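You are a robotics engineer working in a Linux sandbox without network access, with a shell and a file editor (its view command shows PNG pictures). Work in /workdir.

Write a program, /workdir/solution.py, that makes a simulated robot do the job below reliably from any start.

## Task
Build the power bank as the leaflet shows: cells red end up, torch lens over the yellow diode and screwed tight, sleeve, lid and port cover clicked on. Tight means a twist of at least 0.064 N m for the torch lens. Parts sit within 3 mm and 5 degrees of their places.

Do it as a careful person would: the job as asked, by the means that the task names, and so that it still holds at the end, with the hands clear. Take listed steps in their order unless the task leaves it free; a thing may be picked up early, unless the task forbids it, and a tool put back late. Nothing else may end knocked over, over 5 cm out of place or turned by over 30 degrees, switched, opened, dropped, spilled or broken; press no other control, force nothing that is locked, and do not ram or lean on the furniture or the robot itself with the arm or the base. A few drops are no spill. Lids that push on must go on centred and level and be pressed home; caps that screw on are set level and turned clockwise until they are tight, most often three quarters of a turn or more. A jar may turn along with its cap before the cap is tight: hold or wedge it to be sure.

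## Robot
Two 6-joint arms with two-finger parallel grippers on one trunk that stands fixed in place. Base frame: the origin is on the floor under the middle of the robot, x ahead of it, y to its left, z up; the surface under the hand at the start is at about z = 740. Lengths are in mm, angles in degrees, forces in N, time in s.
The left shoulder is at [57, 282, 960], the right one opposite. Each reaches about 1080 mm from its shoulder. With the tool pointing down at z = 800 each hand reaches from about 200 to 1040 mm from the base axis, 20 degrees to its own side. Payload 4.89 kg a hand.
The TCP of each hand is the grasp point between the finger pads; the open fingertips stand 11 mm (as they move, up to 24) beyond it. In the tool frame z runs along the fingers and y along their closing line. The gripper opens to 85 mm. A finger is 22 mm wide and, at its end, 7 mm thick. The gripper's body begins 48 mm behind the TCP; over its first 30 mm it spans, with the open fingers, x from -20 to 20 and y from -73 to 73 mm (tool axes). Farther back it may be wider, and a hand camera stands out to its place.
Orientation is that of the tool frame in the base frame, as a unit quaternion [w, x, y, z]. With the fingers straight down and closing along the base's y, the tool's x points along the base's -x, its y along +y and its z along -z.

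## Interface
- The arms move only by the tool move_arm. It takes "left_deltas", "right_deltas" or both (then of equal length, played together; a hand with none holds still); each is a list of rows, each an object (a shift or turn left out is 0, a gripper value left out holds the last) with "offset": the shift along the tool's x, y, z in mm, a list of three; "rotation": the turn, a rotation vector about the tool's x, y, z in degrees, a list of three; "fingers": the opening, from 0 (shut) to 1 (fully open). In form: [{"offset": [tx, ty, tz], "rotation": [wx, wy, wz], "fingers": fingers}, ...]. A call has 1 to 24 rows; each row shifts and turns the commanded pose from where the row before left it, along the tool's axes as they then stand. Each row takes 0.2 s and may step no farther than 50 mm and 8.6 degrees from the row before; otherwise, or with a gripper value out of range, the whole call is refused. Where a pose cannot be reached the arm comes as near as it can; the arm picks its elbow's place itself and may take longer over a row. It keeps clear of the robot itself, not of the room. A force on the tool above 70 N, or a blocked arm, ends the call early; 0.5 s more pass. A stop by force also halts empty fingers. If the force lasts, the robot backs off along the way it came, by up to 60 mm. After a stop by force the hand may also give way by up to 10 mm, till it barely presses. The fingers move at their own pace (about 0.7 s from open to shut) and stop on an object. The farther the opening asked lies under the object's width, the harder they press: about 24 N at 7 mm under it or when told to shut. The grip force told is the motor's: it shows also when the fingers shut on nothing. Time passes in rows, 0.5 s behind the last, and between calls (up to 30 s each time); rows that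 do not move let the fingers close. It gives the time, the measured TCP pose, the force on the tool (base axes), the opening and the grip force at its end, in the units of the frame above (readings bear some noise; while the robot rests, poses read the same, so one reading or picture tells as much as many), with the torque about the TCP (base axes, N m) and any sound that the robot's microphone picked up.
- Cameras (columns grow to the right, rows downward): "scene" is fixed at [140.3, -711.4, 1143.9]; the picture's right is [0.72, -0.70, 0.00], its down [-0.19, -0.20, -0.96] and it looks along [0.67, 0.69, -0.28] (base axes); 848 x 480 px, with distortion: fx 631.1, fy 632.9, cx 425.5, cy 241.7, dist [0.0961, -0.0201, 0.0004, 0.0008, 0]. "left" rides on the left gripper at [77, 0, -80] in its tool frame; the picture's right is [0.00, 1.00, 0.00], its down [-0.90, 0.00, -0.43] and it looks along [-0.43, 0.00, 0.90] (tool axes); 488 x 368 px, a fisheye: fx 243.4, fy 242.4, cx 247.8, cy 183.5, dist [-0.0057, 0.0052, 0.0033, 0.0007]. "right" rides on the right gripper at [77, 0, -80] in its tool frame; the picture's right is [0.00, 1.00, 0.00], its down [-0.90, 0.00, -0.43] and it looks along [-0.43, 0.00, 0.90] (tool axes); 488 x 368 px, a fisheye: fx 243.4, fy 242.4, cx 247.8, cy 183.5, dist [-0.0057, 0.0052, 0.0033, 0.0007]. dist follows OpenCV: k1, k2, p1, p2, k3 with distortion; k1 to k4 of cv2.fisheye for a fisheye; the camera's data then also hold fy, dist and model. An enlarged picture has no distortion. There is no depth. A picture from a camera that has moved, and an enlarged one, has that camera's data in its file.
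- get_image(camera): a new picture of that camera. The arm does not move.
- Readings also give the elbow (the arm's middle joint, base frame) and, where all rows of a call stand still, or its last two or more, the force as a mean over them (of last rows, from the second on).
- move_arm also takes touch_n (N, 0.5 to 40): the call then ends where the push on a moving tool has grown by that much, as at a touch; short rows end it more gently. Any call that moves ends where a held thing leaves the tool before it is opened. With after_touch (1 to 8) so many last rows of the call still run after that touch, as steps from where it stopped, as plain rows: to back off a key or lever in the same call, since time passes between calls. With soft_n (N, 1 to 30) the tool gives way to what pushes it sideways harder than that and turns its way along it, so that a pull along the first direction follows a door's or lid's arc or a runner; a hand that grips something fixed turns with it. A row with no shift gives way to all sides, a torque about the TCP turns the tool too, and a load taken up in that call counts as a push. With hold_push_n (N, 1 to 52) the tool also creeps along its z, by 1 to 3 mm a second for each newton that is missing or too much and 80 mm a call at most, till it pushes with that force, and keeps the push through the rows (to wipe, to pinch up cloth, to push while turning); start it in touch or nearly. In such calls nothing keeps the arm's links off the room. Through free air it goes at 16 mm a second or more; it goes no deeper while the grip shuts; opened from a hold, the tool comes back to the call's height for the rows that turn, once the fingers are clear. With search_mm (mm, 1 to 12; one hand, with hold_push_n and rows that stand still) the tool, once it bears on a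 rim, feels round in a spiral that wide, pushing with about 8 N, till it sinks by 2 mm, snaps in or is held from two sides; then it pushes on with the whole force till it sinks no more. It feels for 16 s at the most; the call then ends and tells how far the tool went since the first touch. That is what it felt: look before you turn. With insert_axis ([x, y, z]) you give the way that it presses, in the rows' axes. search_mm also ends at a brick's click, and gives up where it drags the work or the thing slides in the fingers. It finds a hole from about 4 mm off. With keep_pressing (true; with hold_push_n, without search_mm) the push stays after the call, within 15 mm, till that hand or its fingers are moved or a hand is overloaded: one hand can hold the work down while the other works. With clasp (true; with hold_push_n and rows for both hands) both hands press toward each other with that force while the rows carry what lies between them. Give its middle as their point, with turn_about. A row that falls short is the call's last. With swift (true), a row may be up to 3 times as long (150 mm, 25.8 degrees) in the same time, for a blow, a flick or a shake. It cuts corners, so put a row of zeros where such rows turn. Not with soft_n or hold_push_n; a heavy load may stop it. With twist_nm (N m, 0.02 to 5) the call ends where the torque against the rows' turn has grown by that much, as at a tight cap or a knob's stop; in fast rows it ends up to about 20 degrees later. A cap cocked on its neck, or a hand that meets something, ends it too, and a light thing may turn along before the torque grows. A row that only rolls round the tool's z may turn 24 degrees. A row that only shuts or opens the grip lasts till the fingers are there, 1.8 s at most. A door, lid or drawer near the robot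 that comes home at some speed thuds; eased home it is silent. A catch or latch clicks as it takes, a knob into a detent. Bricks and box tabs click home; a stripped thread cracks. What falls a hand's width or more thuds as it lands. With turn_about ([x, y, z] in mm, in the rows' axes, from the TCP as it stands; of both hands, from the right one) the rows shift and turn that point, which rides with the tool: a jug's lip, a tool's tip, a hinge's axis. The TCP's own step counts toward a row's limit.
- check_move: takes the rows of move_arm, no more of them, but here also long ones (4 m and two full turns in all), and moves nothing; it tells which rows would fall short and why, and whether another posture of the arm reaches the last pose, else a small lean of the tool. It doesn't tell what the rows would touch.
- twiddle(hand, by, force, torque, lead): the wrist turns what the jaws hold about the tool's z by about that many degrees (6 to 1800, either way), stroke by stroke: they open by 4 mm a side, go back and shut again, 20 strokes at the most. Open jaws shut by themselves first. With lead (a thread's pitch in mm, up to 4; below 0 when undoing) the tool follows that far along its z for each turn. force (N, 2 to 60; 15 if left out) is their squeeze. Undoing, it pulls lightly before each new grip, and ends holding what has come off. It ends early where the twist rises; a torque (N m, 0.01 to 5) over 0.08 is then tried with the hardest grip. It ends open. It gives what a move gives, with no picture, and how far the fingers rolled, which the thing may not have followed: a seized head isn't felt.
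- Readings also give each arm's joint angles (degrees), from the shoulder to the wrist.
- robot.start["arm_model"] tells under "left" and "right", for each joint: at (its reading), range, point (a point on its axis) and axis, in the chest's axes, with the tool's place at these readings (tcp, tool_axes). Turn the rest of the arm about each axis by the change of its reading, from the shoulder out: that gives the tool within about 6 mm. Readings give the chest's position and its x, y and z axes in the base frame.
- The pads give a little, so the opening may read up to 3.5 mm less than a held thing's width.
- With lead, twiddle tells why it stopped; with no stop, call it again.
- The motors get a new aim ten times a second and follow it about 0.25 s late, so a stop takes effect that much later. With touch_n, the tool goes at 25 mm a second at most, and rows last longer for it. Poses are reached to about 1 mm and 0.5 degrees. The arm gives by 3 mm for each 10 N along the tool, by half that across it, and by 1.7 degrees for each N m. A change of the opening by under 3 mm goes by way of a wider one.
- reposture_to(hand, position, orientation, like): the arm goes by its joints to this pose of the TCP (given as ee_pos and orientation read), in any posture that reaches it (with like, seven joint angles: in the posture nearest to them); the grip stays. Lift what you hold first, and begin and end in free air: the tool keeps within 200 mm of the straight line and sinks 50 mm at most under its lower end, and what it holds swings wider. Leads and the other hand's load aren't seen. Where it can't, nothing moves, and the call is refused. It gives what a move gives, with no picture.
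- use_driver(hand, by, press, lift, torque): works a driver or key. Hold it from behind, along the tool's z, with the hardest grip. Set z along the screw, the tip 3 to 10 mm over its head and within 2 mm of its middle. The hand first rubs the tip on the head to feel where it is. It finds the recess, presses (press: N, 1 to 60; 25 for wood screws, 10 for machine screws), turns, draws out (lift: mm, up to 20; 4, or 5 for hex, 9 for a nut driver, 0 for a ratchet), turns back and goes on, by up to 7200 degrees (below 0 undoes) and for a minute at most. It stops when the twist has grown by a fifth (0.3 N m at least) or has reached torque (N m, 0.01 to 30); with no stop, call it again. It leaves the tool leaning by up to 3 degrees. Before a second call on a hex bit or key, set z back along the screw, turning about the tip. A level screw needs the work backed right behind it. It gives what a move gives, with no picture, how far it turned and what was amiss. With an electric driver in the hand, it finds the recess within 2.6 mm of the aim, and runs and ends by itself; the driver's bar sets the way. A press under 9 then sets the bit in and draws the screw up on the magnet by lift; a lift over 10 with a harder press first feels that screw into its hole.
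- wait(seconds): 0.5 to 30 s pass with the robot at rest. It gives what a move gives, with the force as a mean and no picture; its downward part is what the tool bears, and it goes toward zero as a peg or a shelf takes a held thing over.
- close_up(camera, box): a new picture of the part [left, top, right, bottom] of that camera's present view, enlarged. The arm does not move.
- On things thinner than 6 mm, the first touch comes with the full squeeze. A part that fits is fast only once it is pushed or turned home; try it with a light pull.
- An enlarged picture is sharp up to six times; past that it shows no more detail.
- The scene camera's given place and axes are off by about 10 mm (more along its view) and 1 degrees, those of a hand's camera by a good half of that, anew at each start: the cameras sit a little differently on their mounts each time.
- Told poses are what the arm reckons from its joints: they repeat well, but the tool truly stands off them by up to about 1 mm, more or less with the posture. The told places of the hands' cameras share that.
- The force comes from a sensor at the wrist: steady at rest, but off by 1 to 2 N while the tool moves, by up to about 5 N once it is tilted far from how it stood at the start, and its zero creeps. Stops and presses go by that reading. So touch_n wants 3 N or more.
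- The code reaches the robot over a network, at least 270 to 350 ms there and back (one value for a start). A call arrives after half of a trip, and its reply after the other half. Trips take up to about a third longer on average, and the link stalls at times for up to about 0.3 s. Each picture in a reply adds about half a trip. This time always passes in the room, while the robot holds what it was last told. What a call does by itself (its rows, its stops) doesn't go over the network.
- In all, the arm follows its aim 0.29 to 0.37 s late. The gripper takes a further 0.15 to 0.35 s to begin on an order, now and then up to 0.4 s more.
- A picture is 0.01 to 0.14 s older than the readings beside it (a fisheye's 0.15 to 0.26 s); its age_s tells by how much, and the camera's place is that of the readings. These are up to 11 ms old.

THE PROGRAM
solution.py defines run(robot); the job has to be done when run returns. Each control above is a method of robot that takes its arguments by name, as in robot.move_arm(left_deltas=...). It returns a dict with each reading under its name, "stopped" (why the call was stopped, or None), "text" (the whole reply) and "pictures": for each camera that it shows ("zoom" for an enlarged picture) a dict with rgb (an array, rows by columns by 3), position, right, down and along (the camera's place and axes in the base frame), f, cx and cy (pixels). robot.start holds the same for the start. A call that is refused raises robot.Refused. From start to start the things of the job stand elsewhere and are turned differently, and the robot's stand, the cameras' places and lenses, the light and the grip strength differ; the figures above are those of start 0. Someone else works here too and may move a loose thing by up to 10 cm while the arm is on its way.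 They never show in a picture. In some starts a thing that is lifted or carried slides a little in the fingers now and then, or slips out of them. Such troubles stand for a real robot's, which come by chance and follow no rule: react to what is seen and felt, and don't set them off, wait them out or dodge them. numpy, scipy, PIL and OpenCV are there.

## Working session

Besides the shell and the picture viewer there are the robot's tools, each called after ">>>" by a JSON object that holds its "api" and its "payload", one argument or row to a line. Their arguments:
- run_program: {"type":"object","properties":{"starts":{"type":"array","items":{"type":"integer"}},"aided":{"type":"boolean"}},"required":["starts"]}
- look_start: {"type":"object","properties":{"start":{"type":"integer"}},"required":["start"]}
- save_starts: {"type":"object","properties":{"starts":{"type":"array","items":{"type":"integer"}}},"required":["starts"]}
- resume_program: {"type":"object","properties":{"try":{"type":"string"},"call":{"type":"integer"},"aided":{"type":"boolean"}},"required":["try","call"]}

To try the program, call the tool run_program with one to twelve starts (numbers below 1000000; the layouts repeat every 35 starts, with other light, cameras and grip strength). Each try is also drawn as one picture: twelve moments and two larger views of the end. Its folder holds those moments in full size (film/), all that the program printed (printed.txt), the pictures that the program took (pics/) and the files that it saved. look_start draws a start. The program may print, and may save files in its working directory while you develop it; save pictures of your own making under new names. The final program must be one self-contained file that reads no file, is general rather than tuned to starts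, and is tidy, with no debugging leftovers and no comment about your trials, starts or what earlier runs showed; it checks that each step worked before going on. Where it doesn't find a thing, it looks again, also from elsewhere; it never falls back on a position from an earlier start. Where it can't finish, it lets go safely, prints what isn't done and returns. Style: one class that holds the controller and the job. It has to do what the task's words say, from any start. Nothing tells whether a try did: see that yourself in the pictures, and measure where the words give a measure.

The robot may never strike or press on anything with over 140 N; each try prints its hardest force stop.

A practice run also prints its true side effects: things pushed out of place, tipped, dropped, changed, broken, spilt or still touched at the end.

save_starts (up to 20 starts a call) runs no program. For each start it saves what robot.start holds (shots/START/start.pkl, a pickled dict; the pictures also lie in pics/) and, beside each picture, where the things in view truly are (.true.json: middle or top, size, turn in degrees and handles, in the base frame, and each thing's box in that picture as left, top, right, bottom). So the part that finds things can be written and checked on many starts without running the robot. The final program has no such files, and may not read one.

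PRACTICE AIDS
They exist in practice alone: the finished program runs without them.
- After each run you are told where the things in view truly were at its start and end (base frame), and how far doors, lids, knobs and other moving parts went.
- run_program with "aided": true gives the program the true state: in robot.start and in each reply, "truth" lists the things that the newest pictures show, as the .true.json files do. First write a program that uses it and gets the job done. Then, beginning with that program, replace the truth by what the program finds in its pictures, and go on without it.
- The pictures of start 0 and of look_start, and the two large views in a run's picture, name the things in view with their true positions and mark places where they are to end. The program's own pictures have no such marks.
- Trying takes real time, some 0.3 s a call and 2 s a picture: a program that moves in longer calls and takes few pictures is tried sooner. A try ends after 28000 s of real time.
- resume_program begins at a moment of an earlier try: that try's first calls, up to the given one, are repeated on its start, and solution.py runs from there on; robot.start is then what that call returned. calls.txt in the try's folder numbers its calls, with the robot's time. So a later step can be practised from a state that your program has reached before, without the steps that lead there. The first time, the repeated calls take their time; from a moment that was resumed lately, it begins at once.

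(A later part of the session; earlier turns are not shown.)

```bash
cd /workdir; cat src/a_geometry* src/b_parts*
```

```text
"""Builds the power bank of the leaflet with two arms and their hand cameras.

Lengths are in mm, angles in degrees and forces in N. Poses are 4 x 4 matrices. A part's own
frame lies in the middle of its underside, with x along its long side and z up.
"""
import itertools
import re
from types import SimpleNamespace as Record

import cv2
import numpy as np
from scipy.optimize import least_squares
from scipy.spatial.transform import Rotation

inv = np.linalg.inv
norm = np.linalg.norm

UP = np.array([0.0, 0.0, 1.0])
FINGERS_DOWN = np.diag([-1.0, 1.0, -1.0, 1.0])


# Poses

def frame(position, axes):
    pose = np.eye(4)
    pose[:3, :3], pose[:3, 3] = axes, position
    return pose


def rigid(x=0.0, y=0.0, z=0.0, yaw=0.0, pitch=0.0):
    cy, sy = np.cos(np.radians(yaw)), np.sin(np.radians(yaw))
    cp, sp = np.cos(np.radians(pitch)), np.sin(np.radians(pitch))
    return np.array([[cy * cp, -sy, cy * sp, x], [sy * cp, cy, sy * sp, y],
                     [-sp, 0, cp, z], [0, 0, 0, 1]])


def nudge(change):
    """The pose of a shift and a rotation vector, given as six numbers."""
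    return frame(change[:3], cv2.Rodrigues(np.radians(change[3:6]))[0])


def shifted(pose, shift):
    return frame(pose[:3, 3] + shift, pose[:3, :3])


def carried(pose, points):
    return np.asarray(points) @ pose[:3, :3].T + pose[:3, 3]


def unit(vectors):
    return vectors / (norm(vectors, axis=-1, keepdims=True) + 1e-12)


def turn_between(first, second):
    """The rotation vector from one pose to another, in the first one's axes."""
    return Rotation.from_matrix(first[:3, :3].T @ second[:3, :3]).as_rotvec(degrees=True)


def heading(vector):
    return np.degrees(np.arctan2(vector[1], vector[0]))


def slant(first, second=UP):
    return np.degrees(np.arccos(np.clip(first @ second, -1, 1)))


def wrapped(angle):
    return (angle + 180) % 360 - 180


# Solids: rows of middle (3), axes (9), half sizes (3) and whether it is a cylinder (1)

NOTHING = np.empty((0, 16))


def block(xs, ys, zs, cylinder=False):
    spans = np.array([xs, ys, zs], float)
    return np.r_[spans.mean(1), np.eye(3).ravel(), abs(spans[:, 1] - spans[:, 0]) / 2, cylinder][None]


def slab(length, width, low, high, x=0.0, y=0.0, cylinder=False):
    return block((x - length / 2, x + length / 2), (y - width / 2, y + width / 2), (low, high), cylinder)


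def post(diameter, low, high, x=0.0, y=0.0):
    return slab(diameter, diameter, low, high, x, y, cylinder=True)


def walls(length, width, low, high, thickness):
    return np.vstack([slab(thickness, width, low, high, x=s * (length - thickness) / 2) for s in (-1, 1)]
                     + [slab(length, thickness, low, high, y=s * (width - thickness) / 2) for s in (-1, 1)])


def posed(pose, solids):
    axes = solids[:, 3:12].reshape(-1, 3) @ pose[:3, :3].T
    return np.c_[carried(pose, solids[:, :3]), axes.reshape(-1, 9), solids[:, 12:]]


def grown(solids, margin):
    return np.c_[solids[:, :12], np.maximum(solids[:, 12:15] + margin, 0.01), solids[:, 15]]


def extent(solids, directions):
    """How far each solid reaches from its middle along each of its directions."""
    spans = abs(directions @ solids[:, 3:12].reshape(-1, 3, 3).transpose(0, 2, 1)) * solids[:, None, 12:15]
    across = np.where(solids[:, 15:] > 0, np.hypot(spans[..., 0], spans[..., 1]), spans[..., 0] + spans[..., 1])
    return across + spans[..., 2]


def lowest(solids):
    return (solids[:, 2] - extent(solids, UP[None, None])[:, 0]).min()


def clearance(movers, obstacles, enough=30.0):
    """A lower bound of the distance between two sets of solids; below zero they overlap."""
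    sizes = [extent(solids, np.eye(3)[None]) for solids in (movers, obstacles)]
    rough = abs(movers[:, None, :3] - obstacles[None, :, :3]) - sizes[0][:, None] - sizes[1][None]
    i, j = np.nonzero(rough.max(2) < enough)
    if not len(i):
        return enough
    first, second = movers[i], obstacles[j]
    a, b = first[:, 3:12].reshape(-1, 3, 3), second[:, 3:12].reshape(-1, 3, 3)
    crossed = unit(np.cross(a[:, :, None], b[:, None]).reshape(-1, 9, 3))
    directions = np.concatenate([a, b, crossed], 1)
    apart = abs((directions * (first[:, None, :3] - second[:, None, :3])).sum(2))
    gaps = apart - extent(first, directions) - extent(second, directions)
    return min(enough, np.where(norm(directions, axis=2) > 0.5, gaps, -np.inf).max(1).min())


def hidden(points, eye, solids):
    """Which of the points the solids hide from the eye."""
    around, size = np.vstack([points, eye]), extent(solids, np.eye(3)[None])
    solids = solids[((solids[:, :3] + size > around.min(0)) & (solids[:, :3] - size < around.max(0))).all(1)]
    axes = solids[:, 3:12].reshape(-1, 3, 3)
    start = np.einsum("sij,sj->si", axes, eye - solids[:, :3]) / solids[:, 12:15]
    ray = ((points - eye) @ axes.reshape(-1, 3).T).reshape(len(points), len(solids), 3) / solids[:, 12:15] + 1e-12
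    low, high = (-np.sign(ray) - start) / ray, (np.sign(ray) - start) / ray
    enter, leave = np.maximum(low.max(2), 0), np.minimum(high.min(2), 0.995)
    nearest = -(ray[..., :2] * start[:, :2]).sum(2) / (ray[..., :2] ** 2).sum(2)
    off_axis = norm(start[:, :2] + np.clip(nearest, enter, leave)[..., None] * ray[..., :2], axis=2)
    return ((enter < leave) & ((solids[:, 15] == 0) | (off_axis < 1))).any(1)


# Edges: rows of point (3), tangent (3), the normal of a face that has to show (3) and of one that must not (3),
# the colour that is stronger inside (3), the radius of a curved silhouette, its weight, its play and the least
# purity of that colour (1 each)

BRIGHT = np.array([1, 1, 1]) / 3
RED = np.array([1.0, -1.0, 0.0])
GREEN = np.array([-1.0, 1.0, 0.0])
BLUE = np.array([-1.0, 0.0, 1.0])
WHITE = np.array([0.0, 0.0, 1.0])
WARM = np.array([1.0, 0.0, 0.0])
NEAR, FAR = 1, -1


def edges(points, tangents, colour, side=0, face=UP, back=0 * UP, radius=0.0, weight=1.0, play=0.3, purity=-1.0):
    """Edges on a face, or those of a level rim that show on its near or its far side."""
    tangents = np.broadcast_to(unit(np.asarray(tangents, float)), points.shape)
    outward, column = np.cross(tangents, UP), np.ones((len(points), 1))
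    face, back = {0: (face, back), NEAR: (outward, back), FAR: (face, outward)}[side]
    return np.c_[points, tangents, column * face, column * back, column * (*colour, radius, weight, play, purity)]


def moved(pose, rows):
    return np.c_[carried(pose, rows[:, :3]), (rows[:, 3:12].reshape(-1, 3) @ pose[:3, :3].T).reshape(-1, 9), rows[:, 12:]]


def line(start, end, colour, spacing=4.0, **style):
    way = np.subtract(end, start)
    count = max(2, round(norm(way) / spacing))
    return edges(start + (np.arange(count)[:, None] + 0.5) / count * way, way, colour, **style)


def ring(radius, z, colour, x=0.0, y=0.0, count=12, **style):
    angles = (np.arange(count) + 0.5) * 2 * np.pi / count
    cos, sin = np.cos(angles), np.sin(angles)
    return edges(np.c_[x + radius * cos, y + radius * sin, z + 0 * cos], np.c_[-sin, cos, 0 * cos], colour, **style)


def border(length, width, z, colour, corner=4.0, x=0.0, y=0.0, **style):
    a, b = length / 2, width / 2
    sides = [((corner - a, -b), (a - corner, -b)), ((a, corner - b), (a, b - corner)),
             ((a - corner, b), (corner - a, b)), ((-a, b - corner), (-a, corner - b))]
    return np.vstack([line((x + p[0], y + p[1], z), (x + q[0], y + q[1], z), colour, **style) for p, q in sides])


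def outline(length, width, low, high, colour, **style):
    return np.vstack([border(length, width, high, colour, side=FAR, **style),
                      border(length, width, low, colour, side=NEAR, **style)])


def box_silhouette(length, width, low, high, colour, rounding=0.0, skirt=None, **style):
    """The edges of a box against what is behind it, from whichever side it is seen; a skirt is a smaller rim below it."""
    rims = np.divide([rim for rim in (skirt, (length, width, low), (length, width, high)) if rim], (2, 2, 1))
    creases = []
    for yaw in range(0, 360, 90):
        outward, along = rigid(yaw=yaw)[:3, :2].T
        middles = rims * (outward + UP)
        faces = [-UP, *np.cross(along, np.diff(middles, axis=0)), UP]
        creases += [(middle, along * (rim - 3), pair, 0) for middle, rim, pair in zip(middles, rims, zip(faces, faces[1:]))]
        corner = (outward + along) * (rims[-1] - rounding) + (low + high) / 2 * UP
        creases.append((corner, max((high - low) / 2 - 3, 1) * UP, (outward, along), rounding))
    return np.vstack([line(middle - way, middle + way, colour, face=face, back=back, radius=radius, play=0.7, **style)
                      for middle, span, pair, radius in creases for face, back in itertools.permutations(pair)
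                      for way in [span * np.sign(np.cross(face, back) @ span)]])


def flanks(radius, low, high, colour, **style):
    """The two straight edges of a cylinder."""
    return np.vstack([line(a * UP, b * UP, colour, face=0 * UP, radius=radius, **style) for a, b in ((low, high), (high, low))])


def underneath(rows):
    return moved(rigid(pitch=180), rows)


def printed_frame(length, width, z, **style):
    return np.vstack([border(length + s, width + s, z, s * BRIGHT, play=1.0, weight=0.6, **style) for s in (-1, 1)])


BORES = [(21.4 * i, 10.7 * j) for j in (1, -1) for i in range(-2, 3)]
PEGS = (-32.1, 32.1)
NECK, PORTS = 38.0, -26.2


def plate_edges(colour):
    pads = np.vstack([ring(5.05, 2.2, -colour, x, y) for x, y in BORES])
    return [outline(107, 42.8, 0, 2, colour), pads[abs(pads[:, 3]) > 0.6]]


def jig_edges():
    blocks = outline(129.3, 64.75, 2.4, 6.6, RED, corner=1.5, spacing=2, radius=1)
    return [blocks[(abs(blocks[:, 0]) > 42) & (abs(blocks[:, 1]) > 14)]]


def cell_top(x=0.0, y=0.0, play=0.3):
    return np.vstack([ring(7.5, 65.5, RED, x, y, 20, play=play), ring(4.1, 66, -RED, x, y, play=play)])


def cell_side():
    green = dict(play=0.6, purity=0.05)
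    return np.vstack([ring(9.1, 59.7, RED, count=32, side=NEAR, play=0.6, purity=0.25),
                      flanks(9, 60, 63.5, RED, spacing=2, purity=0.25), flanks(9, 2, 58, GREEN, **green),
                      ring(8.8, 1.5, GREEN, count=24, side=NEAR, back=-UP, **green),
                      underneath(ring(8.8, -1.5, GREEN, count=24, side=FAR, **green))])


def lens_band():
    """The chrome band of a lens on its side, and the bore in the end that mirrors the ground."""
    silver, style = BLUE + BRIGHT / 3, dict(count=32, play=0.7, side=NEAR)
    return np.vstack([ring(12.1, 0, silver, **style), ring(12.1, 13.8, -silver, **style),
                      flanks(12.2, 1, 13, silver, play=0.7, weight=0.3),
                      underneath(ring(8, 0, BLUE - BRIGHT / 2, count=20, play=0.7, weight=2))])


def logo():
    """The two lines of white print, which tell the sleeve's top from its bottom."""
    lines = np.vstack([line((x * half, -26, z), (-x * half, -26, z), WHITE, 2.5, face=np.array([0, -1, 0]), play=0.6)
                       for half, z, x in ((26, 27.6, -1), (26, 35.1, 1), (24, 45.4, -1), (24, 56.2, 1))])
    return np.vstack([lines, moved(rigid(yaw=180), lines)])


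def kind(name, height, period, solids, *looks, **fallen):
    """A kind of part: the turn after which it is the same again, its solids and its edges.

    looks are ways in which it shows from above; the other sets of edges serve when it has fallen over.
    """
    solids = np.vstack(solids)
    tilts = {"upright": (0, 50), "all_round": (10, 180), "on_side": (50, 120), "upside_down": (150, 180)}
    models = [Record(edges=np.vstack(rows), solids=grown(solids, -1), height=height, relief=10, tilts=tilts[way])
              for way, rows in [("upright", look) for look in looks] + list(fallen.items())]
    return Record(name=name, height=height, period=period, solids=solids, looks=models[:len(looks)], models=models)


def deep_holder(free):
    """The deep holder of which only the free bores look dark."""
    filled = len(BORES) - len(free)
    bores = [ring(9.6, 30, -BRIGHT, x, y, 12 + filled) for x, y in free]
    webs = [slab(110, 2, 0, 30)] + [slab(2, 46, 0, 30, x + 10.7) for x, _ in BORES[:4]]
    return kind("deep holder", 30, 180, [walls(110, 46, 0, 30, 2)] + webs,
                bores + [border(110, 46, 30, -BRIGHT, side=FAR, weight=0 if filled else 0.5)],
                all_round=bores + [box_silhouette(110, 46, 0, 30, -BRIGHT)])


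CONTACT_HOLES = np.vstack([ring(5.2, 11.5, -WHITE, x, y, 8) for x, y in BORES])
KINDS = {kind.name: kind for kind in (
    kind("jig", 7, 180, [slab(130, 66, 0, 5), walls(116, 52, 0, 10, 2)], jig_edges()),
    kind("minus plate", 2, 180, [slab(107, 42.8, 0, 2)], plate_edges(BLUE)),
    deep_holder(BORES),
    kind("cell", 65, 0, [post(18, 0, 65)],
         [cell_top(), ring(9, 1.6, GREEN, count=24, side=NEAR, weight=0), flanks(9.2, 2, 54, GREEN, weight=0)],
         all_round=[cell_side(), ring(7.5, 65.3, RED, count=8, weight=0.5)]),
    kind("cell pack", 65, 180, [slab(104, 40, 0, 65)], [cell_top(x, y, 1.0) for x, y in BORES]),
    kind("shallow holder", 11.5, 180,
         [walls(110, 46, 0, 11.5, 2), slab(110, 46, 9.5, 11.5)] + [post(4, 11.5, 19.5, x) for x in PEGS],
         [CONTACT_HOLES, border(110, 46, 11.5, WHITE)],
         all_round=[CONTACT_HOLES, box_silhouette(110, 46, 0, 11.5, WHITE)]
         + [underneath(ring(9.5, 0, -WHITE, x, y)) for x, y in BORES]),
    kind("plus plate", 2, 180, [slab(107, 42.8, 0, 2)], plate_edges(RED)),
    kind("circuit board", 1.6, 360, [slab(98, 36, 0, 1.6), post(11.6, 1.6, 4.5, 42.4)],
         [outline(98.1, 36.2, 1, 1.7, GREEN, corner=2), ring(5.5, 5.4, WARM, 42.4, count=24, side=FAR),
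          ring(5.5, 1.6, WARM, 42.4, count=24, side=NEAR)]),
    kind("sleeve", 74, 180, [walls(116, 52, 0, 74, 2)],
         [outline(116.1, 51.7, 0.5, 74.1, RED, corner=6), border(111.2, 46.7, 74, -WARM, corner=5)],
         all_round=[box_silhouette(116, 52, 0.4, 73.6, RED, 6), logo()]),
    kind("lid", 14, 360, [slab(116, 52, 5, 14), slab(111, 47, 0, 5), post(14, 14, 20, NECK)],
         [border(115.9, 51.5, 13.5, -BRIGHT, corner=6, side=FAR), ring(6.9, 20.1, BRIGHT, NECK, count=20, side=FAR),
          printed_frame(27.9, 35, 14, x=-25.9)]
         + [printed_frame(12.3, 5.4, 14, x=-25.9, y=y, corner=1.5) for y in (-6.6, 6.6)],
         all_round=[box_silhouette(116, 51.6, 5.3, 13.5, -BRIGHT, 4, (110.5, 46.5, 0)), printed_frame(27.9, 35, 14, x=-25.9)]),
    kind("torch lens", 15, 0, [post(25, 0, 14)],
         [ring(9.5, 15.1, 3 * GREEN, count=24), ring(11.8, 14.9, BLUE + BRIGHT / 3, count=24, side=FAR)],
         [ring(11.95, 14.3, WHITE, count=24)],
         on_side=[lens_band()],
         upside_down=[underneath(ring(12.75, 0, WHITE, count=24, play=0.7)),
                      underneath(ring(8, 0, -BRIGHT, count=24, side=FAR, play=0.5))]),
    kind("port cover", 4, 180, [slab(34, 26, 0, 4), slab(24, 12, 4, 14)], [outline(33.6, 25.8, 1, 4.2, RED, spacing=2)],
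         all_round=[box_silhouette(33.8, 25.8, 0, 4, RED, 3, spacing=2), box_silhouette(24, 12, 4, 14, RED, spacing=2, weight=0.3)]),
)}
```

```bash
cd /workdir; cat src/c_vision*
```

```text
# Matching edge models to pictures

def make_view(picture, mount, blockers):
    """A close-up with the camera's corrected pose and the solids that may block its sight."""
    left, _, right = np.linalg.svd(np.array([picture["right"], picture["down"], picture["along"]]).T)
    camera = frame(picture["position"], left @ right) @ mount
    image = cv2.GaussianBlur(picture["rgb"].astype(np.float32), (0, 0), 0.8)
    return Record(image=image, camera=camera, f=picture["f"], centre=(picture["cx"], picture["cy"]), blockers=blockers)


def pixels(view, points):
    seen = carried(inv(view.camera), points)
    return view.centre + view.f * seen[..., :2] / np.maximum(seen[..., 2:], 1.0)


def framed(view, points):
    spots = pixels(view, points)
    return ((spots > 3) & (spots < np.array(view.image.shape[1::-1]) - 4)).all(-1)


def colours_at(view, points, image=None):
    spots = pixels(view, points).astype(np.float32)
    if not spots.size:
        return np.zeros(points.shape)
    return cv2.remap(view.image if image is None else image, spots, None, cv2.INTER_LINEAR,
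                     borderMode=cv2.BORDER_REPLICATE)


def facing_edges(view, model, pose):
    """The model's edges as the camera would see them; normals lie across the line of sight."""
    points, tangents, faces, backs, colours, radii, weights, plays, purities = np.split(
        moved(pose, model.edges), [3, 6, 9, 12, 15, 16, 17, 18], axis=1)
    sight = view.camera[:3, 3] - points
    shows = ((faces * sight).sum(1) >= 0) & ((backs * sight).sum(1) <= 0)
    normals = unit(np.cross(tangents, sight))
    return Record(points=(points + radii * normals)[shows], tangents=tangents[shows], normals=normals[shows],
                  colours=colours[shows], weights=weights[shows, 0], plays=plays[shows, 0], purities=purities[shows, 0],
                  pixel=norm(sight[shows], axis=1) / view.f)


def find_edges(view, model, pose, reach, blockers):
    """How far from each edge of the model, along its normal, the picture shows that edge."""
    seen = facing_edges(view, model, pose)
    blockers = np.vstack([blockers, view.blockers, posed(pose, model.solids)])
    seen.visible = framed(view, seen.points) & ~hidden(seen.points + 0.5 * pose[:3, 2], view.camera[:3, 3], blockers)
    reach = np.maximum(reach, 2 * seen.pixel)[:, None]
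    offsets = np.linspace(-1, 1, 33) * reach
    track = seen.points[:, None] + offsets[..., None] * seen.normals[:, None]

    def contrast(direction, beside=0.0):
        step = (seen.pixel[:, None] * direction)[:, None]
        change = colours_at(view, track + beside - step) - colours_at(view, track + beside + step)
        return (change * seen.colours[:, None]).sum(2)

    along = (seen.pixel[:, None] * seen.tangents)[:, None]
    across = (contrast(seen.normals, along) + contrast(seen.normals, -along)) / 2
    peaks = (across[:, 1:-1] >= across[:, :-2]) & (across[:, 1:-1] > across[:, 2:])
    best = 1 + np.argmax(peaks * across[:, 1:-1] * np.exp(-np.linspace(-1, 1, 31) ** 2), 1)
    rows = np.arange(len(best))
    before, peak, after = (across[rows, best + k] for k in (-1, 0, 1))
    between = np.clip((before - after) / np.minimum(before - 2 * peak + after, -1e-6) / 2, -1, 1)
    seen.offsets = offsets[rows, best] + between * reach[:, 0] / 16
    inside = colours_at(view, (track[rows, best] - 2 * seen.pixel[:, None] * seen.normals)[:, None])[:, 0] + 1
    pure = (inside * seen.colours).sum(1) >= seen.purities * (inside * abs(seen.colours)).sum(1) - 0.01
    seen.found = (seen.visible & pure & peaks[rows, best - 1] & (peak > 3)
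                  & (abs(contrast(seen.tangents)[rows, best]) < 0.7 * peak))
    return seen


def robust_step(slopes, offsets, scale, spread, drift):
    """The change that best removes the offsets, given how far each unknown is expected to drift."""
    change = np.zeros(len(spread))
    noise = 0.15 * np.sqrt(max(len(offsets), 20) / 20)
    for _ in range(5):
        weights = 1 / (1 + ((offsets - slopes @ change) / scale) ** 2) / noise ** 2
        change = np.linalg.solve(slopes.T * weights @ slopes + np.diag(spread ** -2.0),
                                 slopes.T * weights @ offsets - drift / spread ** 2)
    return change


def edge_slopes(seen, pose):
    """How each found edge moves along its normal as everything shifts and turns about the pose."""
    normals, points = seen.normals[seen.found] @ pose[:3, :3], carried(inv(pose), seen.points[seen.found])
    return np.c_[normals, np.radians(np.cross(points, normals))]


def fit_model(views, model, pose, spread, others, mount_spread=None, reaches=(3, 2, 1.5, 1, 0.7, 0.7), least=0.4):
    """Refines a pose, and on request the camera's mount.

    The score is the share of the visible edges that agree; at least the given share of all edges counts as visible.
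    """
    spread = np.r_[spread, [1e-4] * 6 if mount_spread is None else mount_spread]
    drift, mount = np.zeros(12), np.eye(4)
    for reach in reaches:
        slopes, offsets, agreeing, visible, facing = [], [], 0, 0, 0
        for view in views:
            view = Record(**{**vars(view), "camera": view.camera @ mount})
            seen = find_edges(view, model, pose, reach, others)
            slopes.append(np.c_[edge_slopes(seen, pose), -edge_slopes(seen, view.camera)])
            offsets.append(seen.offsets[seen.found])
            agreeing += seen.weights @ (seen.found & (abs(seen.offsets) < seen.plays + 0.6 * seen.pixel))
            visible += seen.weights @ seen.visible
            facing += seen.weights.sum()
        change = robust_step(np.vstack(slopes), np.concatenate(offsets), reach / 3, spread, drift)
        pose, mount, drift = pose @ nudge(change[:6]), mount @ nudge(change[6:]), drift + change
    return Record(pose=pose, mount=mount, score=agreeing / max(visible, least * facing, 1), visible=visible / max(facing, 1))


def merit(fit):
    return fit.score * (2 + fit.visible)


def propose(view, model, guess, radius, yaws, count):
    """Poses within a radius of the guess, in its plane, at which the picture resembles the model."""
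    size = norm(model.edges[:, :2], axis=1).max() + 3
    step = (0.7 if size < 30 else 1.5) * (1.4 if radius > 100 else 1)
    plane = guess @ rigid(z=model.height)
    half, span = int(size / step) + 1, int(radius / step)
    ticks = np.arange(-half - span, half + span + 1) * step
    ground = carried(plane, np.dstack([*np.meshgrid(ticks, ticks), np.zeros((len(ticks),) * 2)]))
    blur = 0.4 * step * view.f / norm(view.camera[:3, 3] - plane[:3, 3])
    flat = colours_at(view, ground, cv2.GaussianBlur(view.image, (0, 0), blur))
    inside = framed(view, ground)[..., None]
    fields, scores, eye = {}, [], carried(inv(plane), view.camera[:3, 3])
    for yaw in yaws:
        seen = facing_edges(view, model, guess @ rigid(yaw=yaw))
        points, tangents = carried(inv(plane), seen.points), seen.tangents @ plane[:3, :3]
        level = (abs(points[:, 2]) < model.relief) & (seen.weights > 0)
        points = points + (eye - points) * (points[:, 2:] / (points[:, 2:] - eye[2]))
        cells = np.clip(np.round(points[:, :2] / step).astype(int) + half, 0, 2 * half)
        score = np.zeros((2 * span + 1,) * 2, np.float32)
        for colour in map(tuple, np.unique(seen.colours[level], axis=0)):
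            if colour not in fields:
                slope = np.dstack(np.gradient(flat @ colour)[::-1]) * inside
                slope /= np.hypot(norm(slope, axis=2, keepdims=True), 3)
                fields[colour] = cv2.GaussianBlur(slope.astype(np.float32), (0, 0), 0.7)
            mine = level & (seen.colours == colour).all(1)
            template = np.zeros((2 * half + 1, 2 * half + 1, 2), np.float32)
            np.add.at(template, (cells[mine, 1], cells[mine, 0]), np.c_[-tangents[mine, 1], tangents[mine, 0]])
            score += cv2.matchTemplate(fields[colour], template, cv2.TM_CCORR) / level.sum()
        scores.append(score)
    best = np.max(scores, 0)
    rows, columns = np.nonzero((best >= cv2.dilate(best, np.ones((9, 9)))) & (best > 0.2))
    return [guess @ rigid((columns[k] - span) * step, (rows[k] - span) * step,
                          yaw=yaws[np.argmax([score[rows[k], columns[k]] for score in scores])])
            for k in np.argsort(-best[rows, columns])[:count]]


def size_of(kind):
    return norm(kind.solids[:, 12:15].max(0))


def middle_of(kind, pose):
    return carried(pose, kind.height / 2 * UP)


def resting(kind, turn):
    """The pose over the ground of a part that is turned that way and touches it."""
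    x, y, _ = middle_of(kind, turn)
    return shifted(turn, (-x, -y, -lowest(posed(turn, kind.solids))))


def swung(kind, pose, turn):
    """The pose turned about the part's middle."""
    return pose @ rigid(z=kind.height / 2) @ nudge([0, 0, 0, *turn]) @ rigid(z=-kind.height / 2)


def fit_freely(views, kind, model, pose, others, reaches):
    spread = [15, 15, 15, 20, 20, 20 if kind.period else 0.001]
    fit = fit_model(views, model, pose, spread, others, reaches=reaches)
    fit.score *= model.tilts[0] - 15 < slant(fit.pose[:3, 2]) < model.tilts[1] + 15
    fit.model, fit.merit = model, merit(fit) * (0.9 if model.tilts[0] else 1)
    return fit


def glimpses(view, kind, grounds, radius, others):
    """How a part that may lie any way up on one of the grounds fits a picture."""
    turns = [(0, pitch, 0) for pitch in (0, 50, 90, 180)] + [(roll, 0, 0) for roll in (50, 90, 130) if kind.period]
    ways = [(model, turn) for model in kind.models for turn in turns if model.tilts[0] <= sum(turn) <= model.tilts[1]]
    leans = [(0, 0, 0)] + ([(0, 22, 0), (0, -22, 0), (22, 0, 0), (-22, 0, 0)] if size_of(kind) > 40 else [])
    core, fits = grown(kind.solids, -min(kind.height / 4, 4)), []
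    for (model, turn), ground in itertools.product(ways, grounds):
        rest = resting(kind, nudge([0, 0, 0, *turn]))
        flat, yaws, swings = model, np.arange(0, kind.period or 1, 5), leans
        if any(turn):
            flat = Record(edges=moved(rest, model.edges), height=1.5 * middle_of(kind, rest)[2], relief=100)
            yaws, swings = np.arange(0, 360, 6), leans + [(0, 0, 180)]
        proposed = [pose @ rest for pose in propose(view, flat, ground, radius, yaws, 30)]
        free = [pose for pose in proposed if clearance(posed(shifted(pose, 8 * UP), core), others) > -3]
        fits += [fit_freely([view], kind, model, swung(kind, pose, swing @ rest[:3, :3]), others, (7, 5, 3, 2, 1.5, 1))
                 for pose in free[:4 if size_of(kind) > 40 else 10] for swing in swings]
    return fits


def score_if_rocking(views, fit, others):
    """The score of a lying round part, which may have rolled a little from picture to picture."""
    singles = [fit_model([view], fit.model, fit.pose, [2, 2, 0.3, 1, 1, 0.001], others, reaches=(4, 3, 2, 1.5, 1, 1))
               for view in views]
    return max(fit.score, np.median([single.score for single in singles]) - 0.05)
```

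```bash
cd /workdir; cat src/d_robot*
```

```text
# The hand and the arm

WRIST_TO_TCP, WRIST_LINK, SIDE_OFFSET, FULL_STRETCH = 242.0, 100.0, 134.0, 817.0
PALM = slab(40, 146, -100, -48)
HAND_BODY = np.vstack([PALM, post(76, -150, -88), block((-54, -20), (-20, 20), (-115, -72)),
                       block((38, 101), (-15, 15), (-112, -74)), post(92, -295, -150)])


def finger_length(opening):
    """How far the fingertips stand beyond the TCP."""
    return np.interp(opening, [0, 18, 36, 46, 60, 85], [24.1, 24.4, 23.2, 21.7, 19.1, 11.1])


def finger_solids(opening, closing_to=85.0):
    tip, inner = finger_length(min(opening, closing_to)), min(opening, closing_to) / 2
    sections = ((11, 8, tip - 10, tip), (11, 13, tip - 37, tip - 10), (20, 30, -48, tip - 36))
    return np.vstack([block((-x, x), (side * inner, side * (opening / 2 + thickness)), (back, front))
                      for side in (-1, 1) for x, thickness, back, front in sections])


def hand_solids(opening, closing_to=85.0):
    return np.vstack([finger_solids(opening, closing_to), HAND_BODY])


def posture(arm, pose):
    """The stretch that is left, the turn of the last joint and the wrist's height over the shoulder."""
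    wrist = pose[:3, 3] - WRIST_TO_TCP * pose[:3, 2] - arm.base
    azimuth = np.arctan2(wrist[1], wrist[0]) + arm.side * np.arcsin(SIDE_OFFSET / np.hypot(wrist[0], wrist[1]))
    outward = np.array([np.cos(azimuth), np.sin(azimuth), 0])
    link = unit((pose[:3, 2] @ outward) * UP - pose[2, 2] * outward)
    joint = wrist - WRIST_LINK * link
    return Record(slack=FULL_STRETCH - np.hypot(joint @ outward, joint[2]), outward=outward,
                  roll=np.degrees(np.arctan2(-pose[:3, 1] @ link, -pose[:3, 0] @ link)), height=min(wrist[2], joint[2]))


def within_reach(arm, pose, slack=4.0):
    """The pose, drawn towards the shoulder as far as the arm needs."""
    for _ in range(5):
        joints = posture(arm, pose)
        if joints.slack > slack - 0.1:
            break
        pose = shifted(pose, (joints.slack - slack) * joints.outward)
    return pose


def between(arm, start, end):
    """Poses from start to end that keep the last joint within its range."""
    rolls = np.array([posture(arm, start).roll, posture(arm, end).roll])
    first, last = start @ rigid(yaw=rolls[0]), end @ rigid(yaw=rolls[1])
    shift, turn = end[:3, 3] - start[:3, 3], turn_between(first, last)
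    count = 1 + int(max(norm(shift) / 40, (norm(turn) + abs(rolls[1] - rolls[0])) / 8))
    return [shifted(first, t * shift) @ nudge(np.r_[0, 0, 0, t * turn]) @ rigid(yaw=-rolls @ (1 - t, t))
            for t in np.linspace(0, 1, count + 1)]


def column(arm, pose, rise):
    """Poses that lead from above down to a pose, without moving along the fingers' closing line."""
    way = unit(UP - pose[2, 1] * pose[:3, 1])
    return [within_reach(arm, shifted(pose, way * height), 2)
            for height in np.linspace(rise, 0, 2 + int(max(rise, 0) / 25))]


def rows_through(start, route, step):
    """The rows of move_arm for a route of poses and finger openings, and the pose after each row."""
    rows, reached = [], []
    for end in route:
        if np.isscalar(end):
            rows.append({"fingers": min(end / 85, 1.0)})
            reached.append(start)
            continue
        shift, turn = end[:3, 3] - start[:3, 3], turn_between(start, end)
        count = 1 + int(max(norm(shift) / (step + 0.01), norm(turn) / 8.4))
        for k in range(count):
            before, after = (shifted(start, shift * t) @ nudge(np.r_[0, 0, 0, turn * t])
                             for t in (k / count, (k + 1) / count))
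            rows.append({"offset": (shift @ before[:3, :3] / count).tolist(), "rotation": (turn / count).tolist()})
            reached.append(after)
        start = end
    return rows, reached
```

```bash
cd /workdir; cat src/e_job.py; sed -n 1,260p src/f_class.py
```

```text
# The job

def grip(width, top, tips, span=0.0, fitting=(-1, -1), base=rigid(), scrapes=False):
    """A way to take a part: between faces that far apart and that high, up to span beside their middle.

    tips are the heights of the fingertips, in order of preference. fitting is the hand's greatest tilt and
    shift for fitting the part; without it the grip only serves to move the part. The fingers come down
    the z of the base, a frame in the part's own, and close along its y. In a grip that scrapes,
    the corners of the tilted fingers feel for the ground and close along it.
    """
    return Record(width=width, top=top, tips=tips, span=span, fitting=fitting, base=base, scrapes=scrapes)


def thin_grips(width, top):
    return [grip(width, top, (-2.5,), 42, (24, 30)), grip(width, top, (-0.6,), 42, (24, 30), scrapes=True)]


GRIPS = {"minus plate": thin_grips(42.8, 2),
         "deep holder": [grip(46, 30, (14, 20), 45, (24, 30))],
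         "cell": [grip(18, 65, (49,), fitting=(24, 0))],
         "shallow holder": [grip(46, 11.5, (3, 5.5, 7.5), 45, (24, 30))],
         "plus plate": thin_grips(42.8, 2),
         "circuit board": thin_grips(36, 1.6),
         "sleeve": [grip(52, 74, (54,), 45, (16, 15))],
         "lid": [grip(52, 14, (6.5, 1), 45, (16, 15))],
         "torch lens": [grip(25, 14, (3,), fitting=(0, 0))],
         "port cover": [grip(12, 14, (4.2,), fitting=(16, 0)), grip(24, 14, (4.2,), base=rigid(yaw=90))]}


def step(name, on, z, lead, x=0.0, y=0.0, yaw=0.0, ledge=-np.inf, falls=False, clicks=0.0, pull=0.0, screws=False):
    """A part's place over the mat, centred on the part that it goes on.

    lead is how far it slides in, ledge how high over that place the fingertips have to stop,
    falls whether it drops the rest of the way, clicks the hardest push for its catch, and pull
    how far the hand pulls to try that catch.
    """
    return Record(name=name, on=KINDS[on] if isinstance(on, str) else on, offset=rigid(x, y, z, yaw),
                  lead=lead, ledge=ledge, falls=falls, clicks=clicks, pull=pull, screws=screws)


STEPS = [step("minus plate", "jig", 4, 0, ledge=7.5, falls=True),
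         step("deep holder", "jig", 6, 4),
         *[step("cell", deep_holder(BORES[count:]), 6, 12, x, y, ledge=67, falls=True) for count, (x, y) in enumerate(BORES)],
         step("shallow holder", "cell pack", 61.5, 9.5),
         step("plus plate", "shallow holder", 73, 6, ledge=0),
         step("circuit board", "plus plate", 75, 4, ledge=0),
         step("sleeve", "circuit board", 10, 68, clicks=20, pull=3.5),
         step("lid", "sleeve", 79.5, 5, clicks=24, pull=3.5),
         step("torch lens", "lid", 93.5, 7, NECK, screws=True),
         step("port cover", "lid", 93.5, 3, PORTS, yaw=90, clicks=11)]
LEVELS = {"jig": 0.0, "cell pack": 6.0, **{step.name: step.offset[2, 3] for step in STEPS}}
FEELING = [(0, 0), (1, 0), (-1, 0), (0, 1), (0, -1), (1.5, 1.5), (-1.5, 1.5), (-1.5, -1.5), (1.5, -1.5)]
THREAD_LENGTH, THREAD_PITCH = 2.8, 1.0

# The bench around the jig, with x away from the robot and z from the mat up

TABLE_HEIGHT, MAT = 740.0, Record(xs=(-158, 116), ys=(-364, 350), thickness=8.0)
FLOOR = np.vstack([block((-500, 600), (-900, 900), (-60, -MAT.thickness)), block(MAT.xs, MAT.ys, (-30, 0))])
RACK = np.vstack([walls(30, 212, 0, 20, 5)] + [slab(30, 22, 0, 20, y=y) for y in (-63, -21, 21, 63)]
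                 + [slab(30, 12, 0, 20, y=y) for y in (-100, 100)])
STANDS = np.vstack([posed(rigid(x, 216), RACK) for x in (-120, -60)]
                   + [slab(length, 6, 0, 8, x, y + side * apart) for side in (-1, 1)
                      for length, x, y, apart in ((34, -105, -155, 40), (34, -23, -295, 45), (30, 60, -155, 42))])
LEAFLET = posed(rigid(156, 33, -MAT.thickness, pitch=-50.5), block((0, 345), (-212, 212), (-6, 0)))
FURNITURE = np.vstack([LEAFLET, block((165, 375), (-179, 245), (-8, 0)), block((115, 119), (-358, -282), (0, 57)),
                       block((-220, 30), (-700, -389), (-8, 44)), block((-195, 5), (-680, -415), (0, 140)),
                       block((25, 310), (-700, -398), (-8, 15)),
                       block((-120, 180), (366, 600), (-8, 44)), block((-95, 155), (395, 580), (0, 110))])
OVER_THE_JIG = slab(112, 48, 0, 200)
PUT_DOWN_SPOTS = [(x, y) for x in (-235, -300) for y in (0, 130, -130, 260, -260)]

# Where the cameras look, and by how much the hand is turned for it

SURVEYS = [[(x, y, 0) for y in (-290, -100, 90, 280) for x in (-185, 25)],
           [(x, y, 50) for y in (-320, -170, 0, 170, 300) for x in (-90, 140)]]
SEARCH = [(x, y, turn) for turn in (0, 60, -60) for y in (200, 380, 0, -200, -380) for x in (-90, 100, -300)]
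FAR_SEARCH = [(-280, y, turn) for turn in (0, 60) for y in (580, -580)]

CRUISE_HEIGHT = 82.0
STEEPEST_TILT = 55.0
GOOD_SCORE, FAIR_SCORE, FAINT_SCORE = 0.75, 0.68, 0.5
LENS_TORQUE = 0.095
ATTEMPTS = 14

UPRIGHT, UPSIDE_DOWN = [rigid()], [rigid(pitch=180)]
ON_END = [rigid(pitch=pitch) for pitch in (90, -90)]
ON_SIDE = [nudge([0, 0, 0, roll, 0, 0]) for roll in (90, -90)]
LEANING = [rigid(pitch=45) @ rigid(yaw=yaw) for yaw in (0, 90, 180, 270)]
ON_RIDGE = [nudge([0, 0, 0, roll, 0, 0]) for roll in (126, -126)]


def same_poses(kind, pose):
    """All poses in which a part would look the same."""
    return [pose @ rigid(yaw=yaw) for yaw in range(0, 360, kind.period or 15)]


def nearest(poses, wanted):
    return max(poses, key=lambda pose: np.trace(pose[:3, :3].T @ wanted[:3, :3]))


def sits(kind, pose, place, above=2.7):
    """Whether a part is in its place, its underside at most that much too high or too low."""
    error = inv(place) @ nearest(same_poses(kind, pose), place)
    half = kind.solids[:, 12:14].max(0)
    corners = np.array([(x * half[0], y * half[1], 0) for x in (-1, 1) for y in (-1, 1)])
    turn = norm(turn_between(np.eye(4), error)) if kind.period else slant(error[:3, 2])
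    return norm(middle_of(kind, error)[:2]) < 2.7 and abs(carried(error, corners)[:, 2]).max() < above and turn < 4


def downward(tools):
    return tools[tools[:, 2, 2] < -np.cos(np.radians(STEEPEST_TILT))]


def placing_tools(places, hold):
    """Poses of the tool that bring a held part to one of the places with the fingers on either side of it."""
    tools = downward(places @ inv(hold))
    return tools[abs(tools[:, 2, 1]) < 0.2]


def fallen_grips(kind, turn):
    """Ways to take a part that lies turned that way."""
    length, width, top = abs(turn[:3, :3]) @ (*2 * kind.solids[:, 12:14].max(0), kind.height)
    base, tip = rigid(z=kind.height / 2) @ inv(turn) @ rigid(z=-top / 2), max(top / 2 - 7, top - 30)
    return [grip(across, top, (tip, tip + 2.5), max(along / 2 - 12, 6), base=base @ rigid(yaw=yaw))
            for yaw, along, across in ((0, length, width), (90, width, length)) if across < 76]


def grips_from_above(part):
    """The grips that suit a part as it lies. A thin part with one long edge propped up is taken with level fingers."""
    kind, up = part.kind, part.pose[2, :3]
    grips = GRIPS[kind.name] + [grip for turn in ON_END + ON_SIDE + UPSIDE_DOWN for grip in fallen_grips(kind, turn)]
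    if kind.height < 3 and 0.08 < abs(up[1]) < 0.5 and abs(up[0]) < 0.1:
        ground = rigid(*part.pose[:2, 3], lowest(posed(part.pose, kind.solids)), heading(part.pose[:3, 0]))
        grips.append(grip(grips[0].width, grips[0].top, (-0.6,), 42, base=inv(part.pose) @ ground, scrapes=True))
    return [grip for grip in grips if slant(grip.base[:3, 2], up) < 60]


def grasps(part, fitting):
    """Poses of the tool in a part's frame for fitting it or for only moving it, the handiest first.

    A hand that leans reaches farther; the part then settles square between the fingers.
    """
    kind, found = part.kind, []
    for grip in grips_from_above(part):
        steepest, farthest = grip.fitting if fitting else (48, grip.span)
        shifts = np.linspace(-grip.span, grip.span, 7) if grip.span else [0]
        yaws = (0, 180) if kind.period == 360 or slant(grip.base[:3, 2]) > 1 else (0,)
        for tilt, lean, shift, (rank, tip), spare, yaw in itertools.product(
                range(-48, 49, 8), (0,) if fitting else (0, -7, 7), shifts, enumerate(grip.tips), (16, 8), yaws):
            sag = (grip.width + spare + 16) / 2 * np.sin(np.radians(abs(lean)))
            if (abs(tilt) > steepest or abs(shift) > farthest or grip.scrapes and abs(tilt) < 16
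                    or lean and (not kind.period or tip + 1.7 * sag > grip.top - 3)):
                continue
            middle = grip.base @ rigid(z=tip + sag + 11 * np.sin(np.radians(abs(tilt))), yaw=yaw) @ rigid(shift) @ FINGERS_DOWN
            hand = rigid(pitch=tilt) @ rigid(z=-finger_length(grip.width))
            cost = abs(tilt) / 2.5 + 1.5 * abs(lean) + abs(shift) / 4 + (shift / 15) ** 2 + 3 * rank + (16 - spare) / 2
            tool = shifted(middle @ nudge([0, 0, 0, lean, 0, 0]) @ hand, 3 * grip.scrapes * UP)
            hold = inv(middle @ hand) @ (grip.base if grip.scrapes else rigid())
            found.append(Record(tool=tool, hold=hold, cost=cost + 12 * grip.scrapes, scrapes=grip.scrapes,
                                width=grip.width, opening=min(grip.width + spare, 85)))
    return sorted(found, key=lambda grasp: grasp.cost)
class PowerBankBuilder:
    """Moves the arms, keeps track of the parts and builds the power bank.

    InterruptedError ends one attempt at a step; RuntimeError ends the job.
    """

    def __init__(self, robot):
        self.robot, self.reading = robot, robot.start
        self.arms = [self.make_arm(name, side) for name, side in (("right", -1), ("left", 1))]
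        self.bench = rigid(z=TABLE_HEIGHT + MAT.thickness)
        self.fixtures = NOTHING
        self.parts, self.sounds, self.failed_grips = [], [], []
        self.jig = self.stack = self.stack_view = self.last_seen = None
        self.steps_done = self.pushes = 0

    def make_arm(self, name, side):
        picture = self.reading["pictures"][name]
        arm = Record(name=name, side=side, mount=np.eye(4), load=None, tare=np.zeros(3), lens=picture,
                     base=np.add(self.reading["chest position"], self.reading["arm_model"][name]["point"][0]))
        arm.aim = self.tool_pose(arm)
        arm.camera = inv(arm.aim) @ frame(picture["position"], np.array([picture[k] for k in ("right", "down", "along")]).T)
        arm.home = rigid(*(arm.base + (400, -20 * side, 60))) @ FINGERS_DOWN
        return arm

    # Readings and motion

    def call(self, control, **arguments):
        try:
            self.reading = getattr(self.robot, control)(**arguments)
        except self.robot.Refused as refusal:
            raise InterruptedError(f"{control} was refused ({refusal})") from refusal
        self.sounds.append(str(self.reading.get("heard", "")))

    def latched(self, since):
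        """Whether the last sound of a catch since that call was its taking."""
        return re.findall("snap|pop", " ".join(self.sounds[since:]))[-1:] == ["snap"]

    def tool_pose(self, arm):
        w, x, y, z = self.reading[f"{arm.name}_orientation"]
        return frame(self.reading[f"{arm.name}_ee_pos"], Rotation.from_quat([x, y, z, w]).as_matrix())

    def opening(self, arm):
        return self.reading[f"{arm.name}_grip_width"]

    def force(self, arm):
        return self.reading[f"{arm.name}_wrist_force"] - arm.tare

    def twist(self, arm):
        return self.reading[f"{arm.name}_ft_torque"][2]

    def move(self, arm, route, step=45.0, rest=1, **options):
        """Follows a route and rests at its end; tells whether nothing stopped the hand."""
        rows, reached = rows_through(arm.aim, route, step)
        rows += [{"offset": [0, 0, 0]}] * rest
        track = np.array([arm.aim, *reached])
        for first in range(0, len(rows), 24):
            self.call("move_arm", **{f"{arm.name}_deltas": rows[first:first + 24]}, **options)
            stopped = self.reading["stopped"] or any("out of reach" in key for key in self.reading)
            if stopped:
                break
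        actual = self.tool_pose(arm)
        if not stopped:
            arm.aim = track[-1]
            if options or rest < 3 and abs(self.force(arm)[2]) < 3:
                error = np.r_[0.3 * (inv(arm.aim) @ actual)[:3, 3], 0.2 * turn_between(arm.aim, actual)]
                arm.aim = arm.aim @ nudge(error)
        elif "as was asked" in self.reading["text"]:
            row = np.argmin(norm((track[1:, :3, 3] + track[:-1, :3, 3]) / 2 - actual[:3, 3], axis=1))
            way = unit(track[row + 1, :3, 3] - track[row, :3, 3])
            arm.aim = shifted(track[row + 1], way * (way @ (actual[:3, 3] - track[row + 1, :3, 3])))
        else:
            arm.aim = actual
        self.check_load(arm)
        return not stopped

    def grip(self, arm, opening):
        self.call("move_arm", **{f"{arm.name}_deltas": [{"fingers": min(opening / 85, 1.0)}]})

    def check_load(self, arm):
        part = arm.load
        if part and self.opening(arm) < part.width - 3:
            part.pose, arm.load = shifted(part.pose, (self.tool_pose(arm)[:3, 3] - part.pose[:3, 3]) / 2), None
            self.lose(part, "left the fingers")

    def things(self, without=None):
        """The solids of what stands on the bench."""
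        held = [arm.load for arm in self.arms] + [without]
        return np.vstack([self.fixtures] + [posed(part.pose, part.kind.solids) for part in self.parts
                                            if not any(part is other for other in held)])

    def obstacles(self, without=None):
        return np.vstack([posed(self.bench, FLOOR), self.things(without)])

    def moving_solids(self, arm, opening=None):
        openings = [self.opening(arm), opening or self.opening(arm)]
        hand = hand_solids(max(openings), min(openings))
        return np.vstack([hand, posed(arm.load.hold, arm.load.kind.solids)]) if arm.load else hand

    def aloft(self, arm, pose, moving):
        """The pose, raised until the moving solids are at cruising height and clear of everything."""
        obstacles = self.obstacles()
        pose = shifted(pose, UP * max(0, self.bench[2, 3] + CRUISE_HEIGHT - lowest(posed(pose, moving))))
        for _ in range(80):
            if clearance(posed(within_reach(arm, pose), moving), obstacles) > 12:
                break
            pose = shifted(pose, 4 * UP)
        return within_reach(arm, pose)

    def travel(self, arm, pose, opening=None):
        """Rises, sets the fingers and goes over everything to a pose, or to the nearest free one above it."""
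        for other in self.arms:
            if other is not arm and pose is not arm.home and norm(other.aim[:3, 3] - other.home[:3, 3]) > 30:
                self.travel(other, other.home)
        moving = self.moving_solids(arm, opening)
        way_up = column(arm, arm.aim, self.aloft(arm, arm.aim, moving)[2, 3] - arm.aim[2, 3])[-2::-1]
        fingers = [opening] if opening and abs(opening - self.opening(arm)) > 2 else []
        crossing = [self.aloft(arm, passed, moving) for passed in between(arm, way_up[-1], self.aloft(arm, pose, moving))]
        order = np.arange(len(crossing))
        heights = np.array([passed[2, 3] for passed in crossing])
        rises = (heights - 15 * np.maximum(abs(order[:, None] - order) - 1, 0)).max(1) - heights
        ramps = [within_reach(arm, shifted(passed, rise * UP)) for passed, rise in zip(crossing, rises)]
        if not self.move(arm, way_up + fingers + ramps + crossing[-1:]):
            raise InterruptedError(f"the {arm.name} arm was stopped on its way")

    def lower(self, arm, pose, step=5.0, touch=5.0, near=2.0):
        """Feels its way down to a pose; tells whether it came that near before it bore on something."""
        for _ in range(8):
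            if self.move(arm, column(arm, pose, max(arm.aim[2, 3] - pose[2, 3], 0)), step, rest=0, touch_n=touch):
                return True
            touched = self.tool_pose(arm)[2, 3]
            if touched < pose[2, 3] + near:
                return True
            self.move(arm, [shifted(arm.aim, -2.5 * UP)], rest=2)
            if touched - self.tool_pose(arm)[2, 3] < 1.2:
                break
        self.ease(arm, 2)
        return False

    def ease(self, arm, pull=0.0):
        """Takes the push off the tool, or pulls it up by some millimetres."""
        self.move(arm, [shifted(arm.aim, UP * (self.tool_pose(arm)[2, 3] - arm.aim[2, 3] + pull))], step=2, rest=3)

    # Looking

    def look(self, arm, point, radius):
        """A close-up of the room within a radius of a point."""
        tool, lens = self.tool_pose(arm), arm.lens
        ray = carried(inv(tool @ arm.camera), point)
        middle = (lens["cx"], lens["cy"]) + lens["f"] * np.arccos(unit(ray)[2]) * unit(ray[:2])
        size, half = np.array(lens["rgb"].shape[1::-1]), max(lens["f"] * np.arctan(radius / norm(ray)), 32)
        middle = np.clip(middle, half / 2, size - half / 2)
        box = np.r_[np.maximum(middle - half, 0), np.minimum(middle + half, size)]
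        picture = self.robot.close_up(camera=arm.name, box=[int(edge) for edge in box])["pictures"]["zoom"]
        view = make_view(picture, arm.mount, posed(tool, np.vstack([finger_solids(self.opening(arm)), PALM])))
        view.arm, view.tool = arm, tool
        return view

    def visit(self, arm, point, distance, radius, turn=0.0, tilt=-5.0, ahead=20.0):
        """Brings the camera to that distance from a point, which it sees that far ahead of the tool's axis."""
        axes = rigid(yaw=heading(point - arm.base) + turn) @ FINGERS_DOWN @ rigid(pitch=tilt)
        sight = distance * rigid(pitch=-ahead)[:3, 2]
        self.travel(arm, shifted(axes, point - carried(axes, arm.camera[:3, 3] + sight)), 85)
        return self.look(arm, point, radius)

    def nearest_arm(self, point):
        return min(self.arms, key=lambda arm: norm(point - arm.base))

    def ground(self, point):
        x, y, _ = carried(inv(self.bench), point)
        on_mat = MAT.xs[0] < x < MAT.xs[1] and MAT.ys[0] < y < MAT.ys[1]
        return self.bench[2, 3] - (0 if on_mat else MAT.thickness)

    def settle(self, view, kind, model, pose, others):
        """Fits a loose part; one that is about level on the table, the mat or its strips is put there exactly."""
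        small = not kind.period or size_of(kind) < 30
        lean, spin = 0.1 if small else 5, 1 if kind.period else 0.001
        pose = fit_model([view], model, pose, [10, 10, 1, 0.1, 0.1, 10 * spin], others, reaches=(5, 4)).pose
        fit = fit_model([view], model, pose, [10, 10, 2 if small else 6, lean, lean, 10 * spin], others)
        top, ground = carried(fit.pose, kind.height * UP), self.ground(fit.pose[:3, 3])
        level = min([ground, ground + 8] if kind.height < 3 else [ground], key=lambda z: abs(z - fit.pose[2, 3]))
        if abs(level - fit.pose[2, 3]) > (12 if small else 5) or slant(fit.pose[:3, 2]) > 7:
            return fit
        sight = view.camera[:3, 3] - top
        x, y, _ = top + sight * (level + kind.height - top[2]) / sight[2]
        resting = fit_model([view], model, rigid(x, y, level, heading(fit.pose[:3, 0])),
                            [3, 3, 0.1 if small else 0.5, 0.05, 0.05, 3 * spin], others, reaches=(1.5, 1, 0.7))
        return resting if resting.score > fit.score - (0.2 if small else 0.1) else fit

    def detect(self, view, kind, guess, radius, others, count=3):
        """Loose parts of a kind that a picture shows near the guess, the surest first."""
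        fits = [self.settle(view, kind, model, pose, others) for model in kind.looks
                for pose in propose(view, model, guess, radius, np.arange(0, kind.period or 1, 4), count)]
        return sorted((fit for fit in fits if fit.score > GOOD_SCORE), key=merit, reverse=True)

    def measure(self, view, kind, guess, spread, others, radius=6, least=0.4):
        """The pose of a part that is known to be near the guess, or None if the picture does not show it there."""
        spread = np.multiply(spread, [1, 1, 1, 1, 1, 1 if kind.period else 0.001])
        fits = [fit_model([view], model, pose, spread, others, least=least) for model in kind.looks
                for pose in [guess, *propose(view, model, guess, radius, (-4, 0, 4) if kind.period else (0,), 1)]]
        best = max(fits, key=merit)
        return best.pose if best.score > GOOD_SCORE else None

    def find_jig(self):
        arm, kind = self.arms[0], KINDS["jig"]
        for x, y in itertools.product((880, 760, 1000), (-40, 130, -210)):
            guess = rigid(x, y, self.bench[2, 3])
            view = self.visit(arm, guess[:3, 3], 380, 200)
            for fit in self.detect(view, kind, guess, 160, NOTHING):
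                self.jig = Record(kind=kind, pose=fit.pose, fitted=True)
                self.parts.append(self.jig)
                return
        raise RuntimeError("the jig was not found")

    def calibrate(self, arm):
        """Finds how the camera really sits on the hand from several views of the jig."""
        jig, model = self.jig, self.jig.kind.looks[0]
        sides = ((0, 0, 25), (45, 15, 38), (80, -12, 15), (20, -25, 5), (-45, 15, 38), (-80, -12, 15), (-20, -25, 5))
        views = [self.visit(arm, jig.pose[:3, 3], 210, 90, *side) for side in sides]
        sightings = []
        for view in views:
            sight = unit(jig.pose[:3, 3] - view.camera[:3, 3])
            for depth in (0, 8, -8):
                pose = self.measure(view, jig.kind, shifted(jig.pose, depth * sight), [10, 10, 10, 2, 2, 3], NOTHING, 30)
                if pose is not None:
                    sightings.append((view, pose))
                    break
        if len(sightings) < 4:
            raise RuntimeError(f"the {arm.name} camera does not see the jig")
        corners = np.array([(x, y, 0) for x in (-65, 65) for y in (-33, 33)])
        start = rigid(*jig.pose[:2, 3], self.bench[2, 3], heading(jig.pose[:3, 0]))

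        def mismatch(change):
            true = carried(start @ nudge(change[:6]), corners)
            gaps = [carried(view.camera @ nudge(change[6:]) @ inv(view.camera) @ pose, corners) - true for view, pose in sightings]
            return np.r_[np.ravel(gaps), change / (20, 20, 0.3, 0.01, 0.01, 5, 8, 8, 8, 1, 1, 1)]

        change = least_squares(mismatch, np.zeros(12)).x
        for view in views:
            view.camera = view.camera @ nudge(change[6:])
        fit = fit_model(views, model, start @ nudge(change[:6]), [5, 5, 0.3, 0.05, 0.05, 2], NOTHING,
                        [5, 5, 5, 1, 1, 1], reaches=(3, 2, 1.5, 1, 1, 0.7, 0.7, 0.7))
        if fit.score < GOOD_SCORE:
            raise RuntimeError(f"the {arm.name} camera could not be calibrated")
        arm.mount = arm.mount @ nudge(change[6:]) @ fit.mount
        self.bench = rigid(*fit.pose[:2, 3], self.bench[2, 3], heading(fit.pose[:3, 0]) % 180 - 90)
        self.stack = jig.pose = self.bench @ rigid(yaw=-90)
        self.fixtures = posed(self.bench, np.vstack([STANDS, FURNITURE]))

    # Finding the parts

    def missing(self, name):
        return sum(step.name == name for step in STEPS) - sum(part.kind.name == name for part in self.parts)

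    def loose(self, kind):
        return [part for part in self.parts if part.kind is kind and not part.fitted]

    def forget(self, part):
        self.parts = [other for other in self.parts if other is not part]

    def add_sightings(self, views):
```

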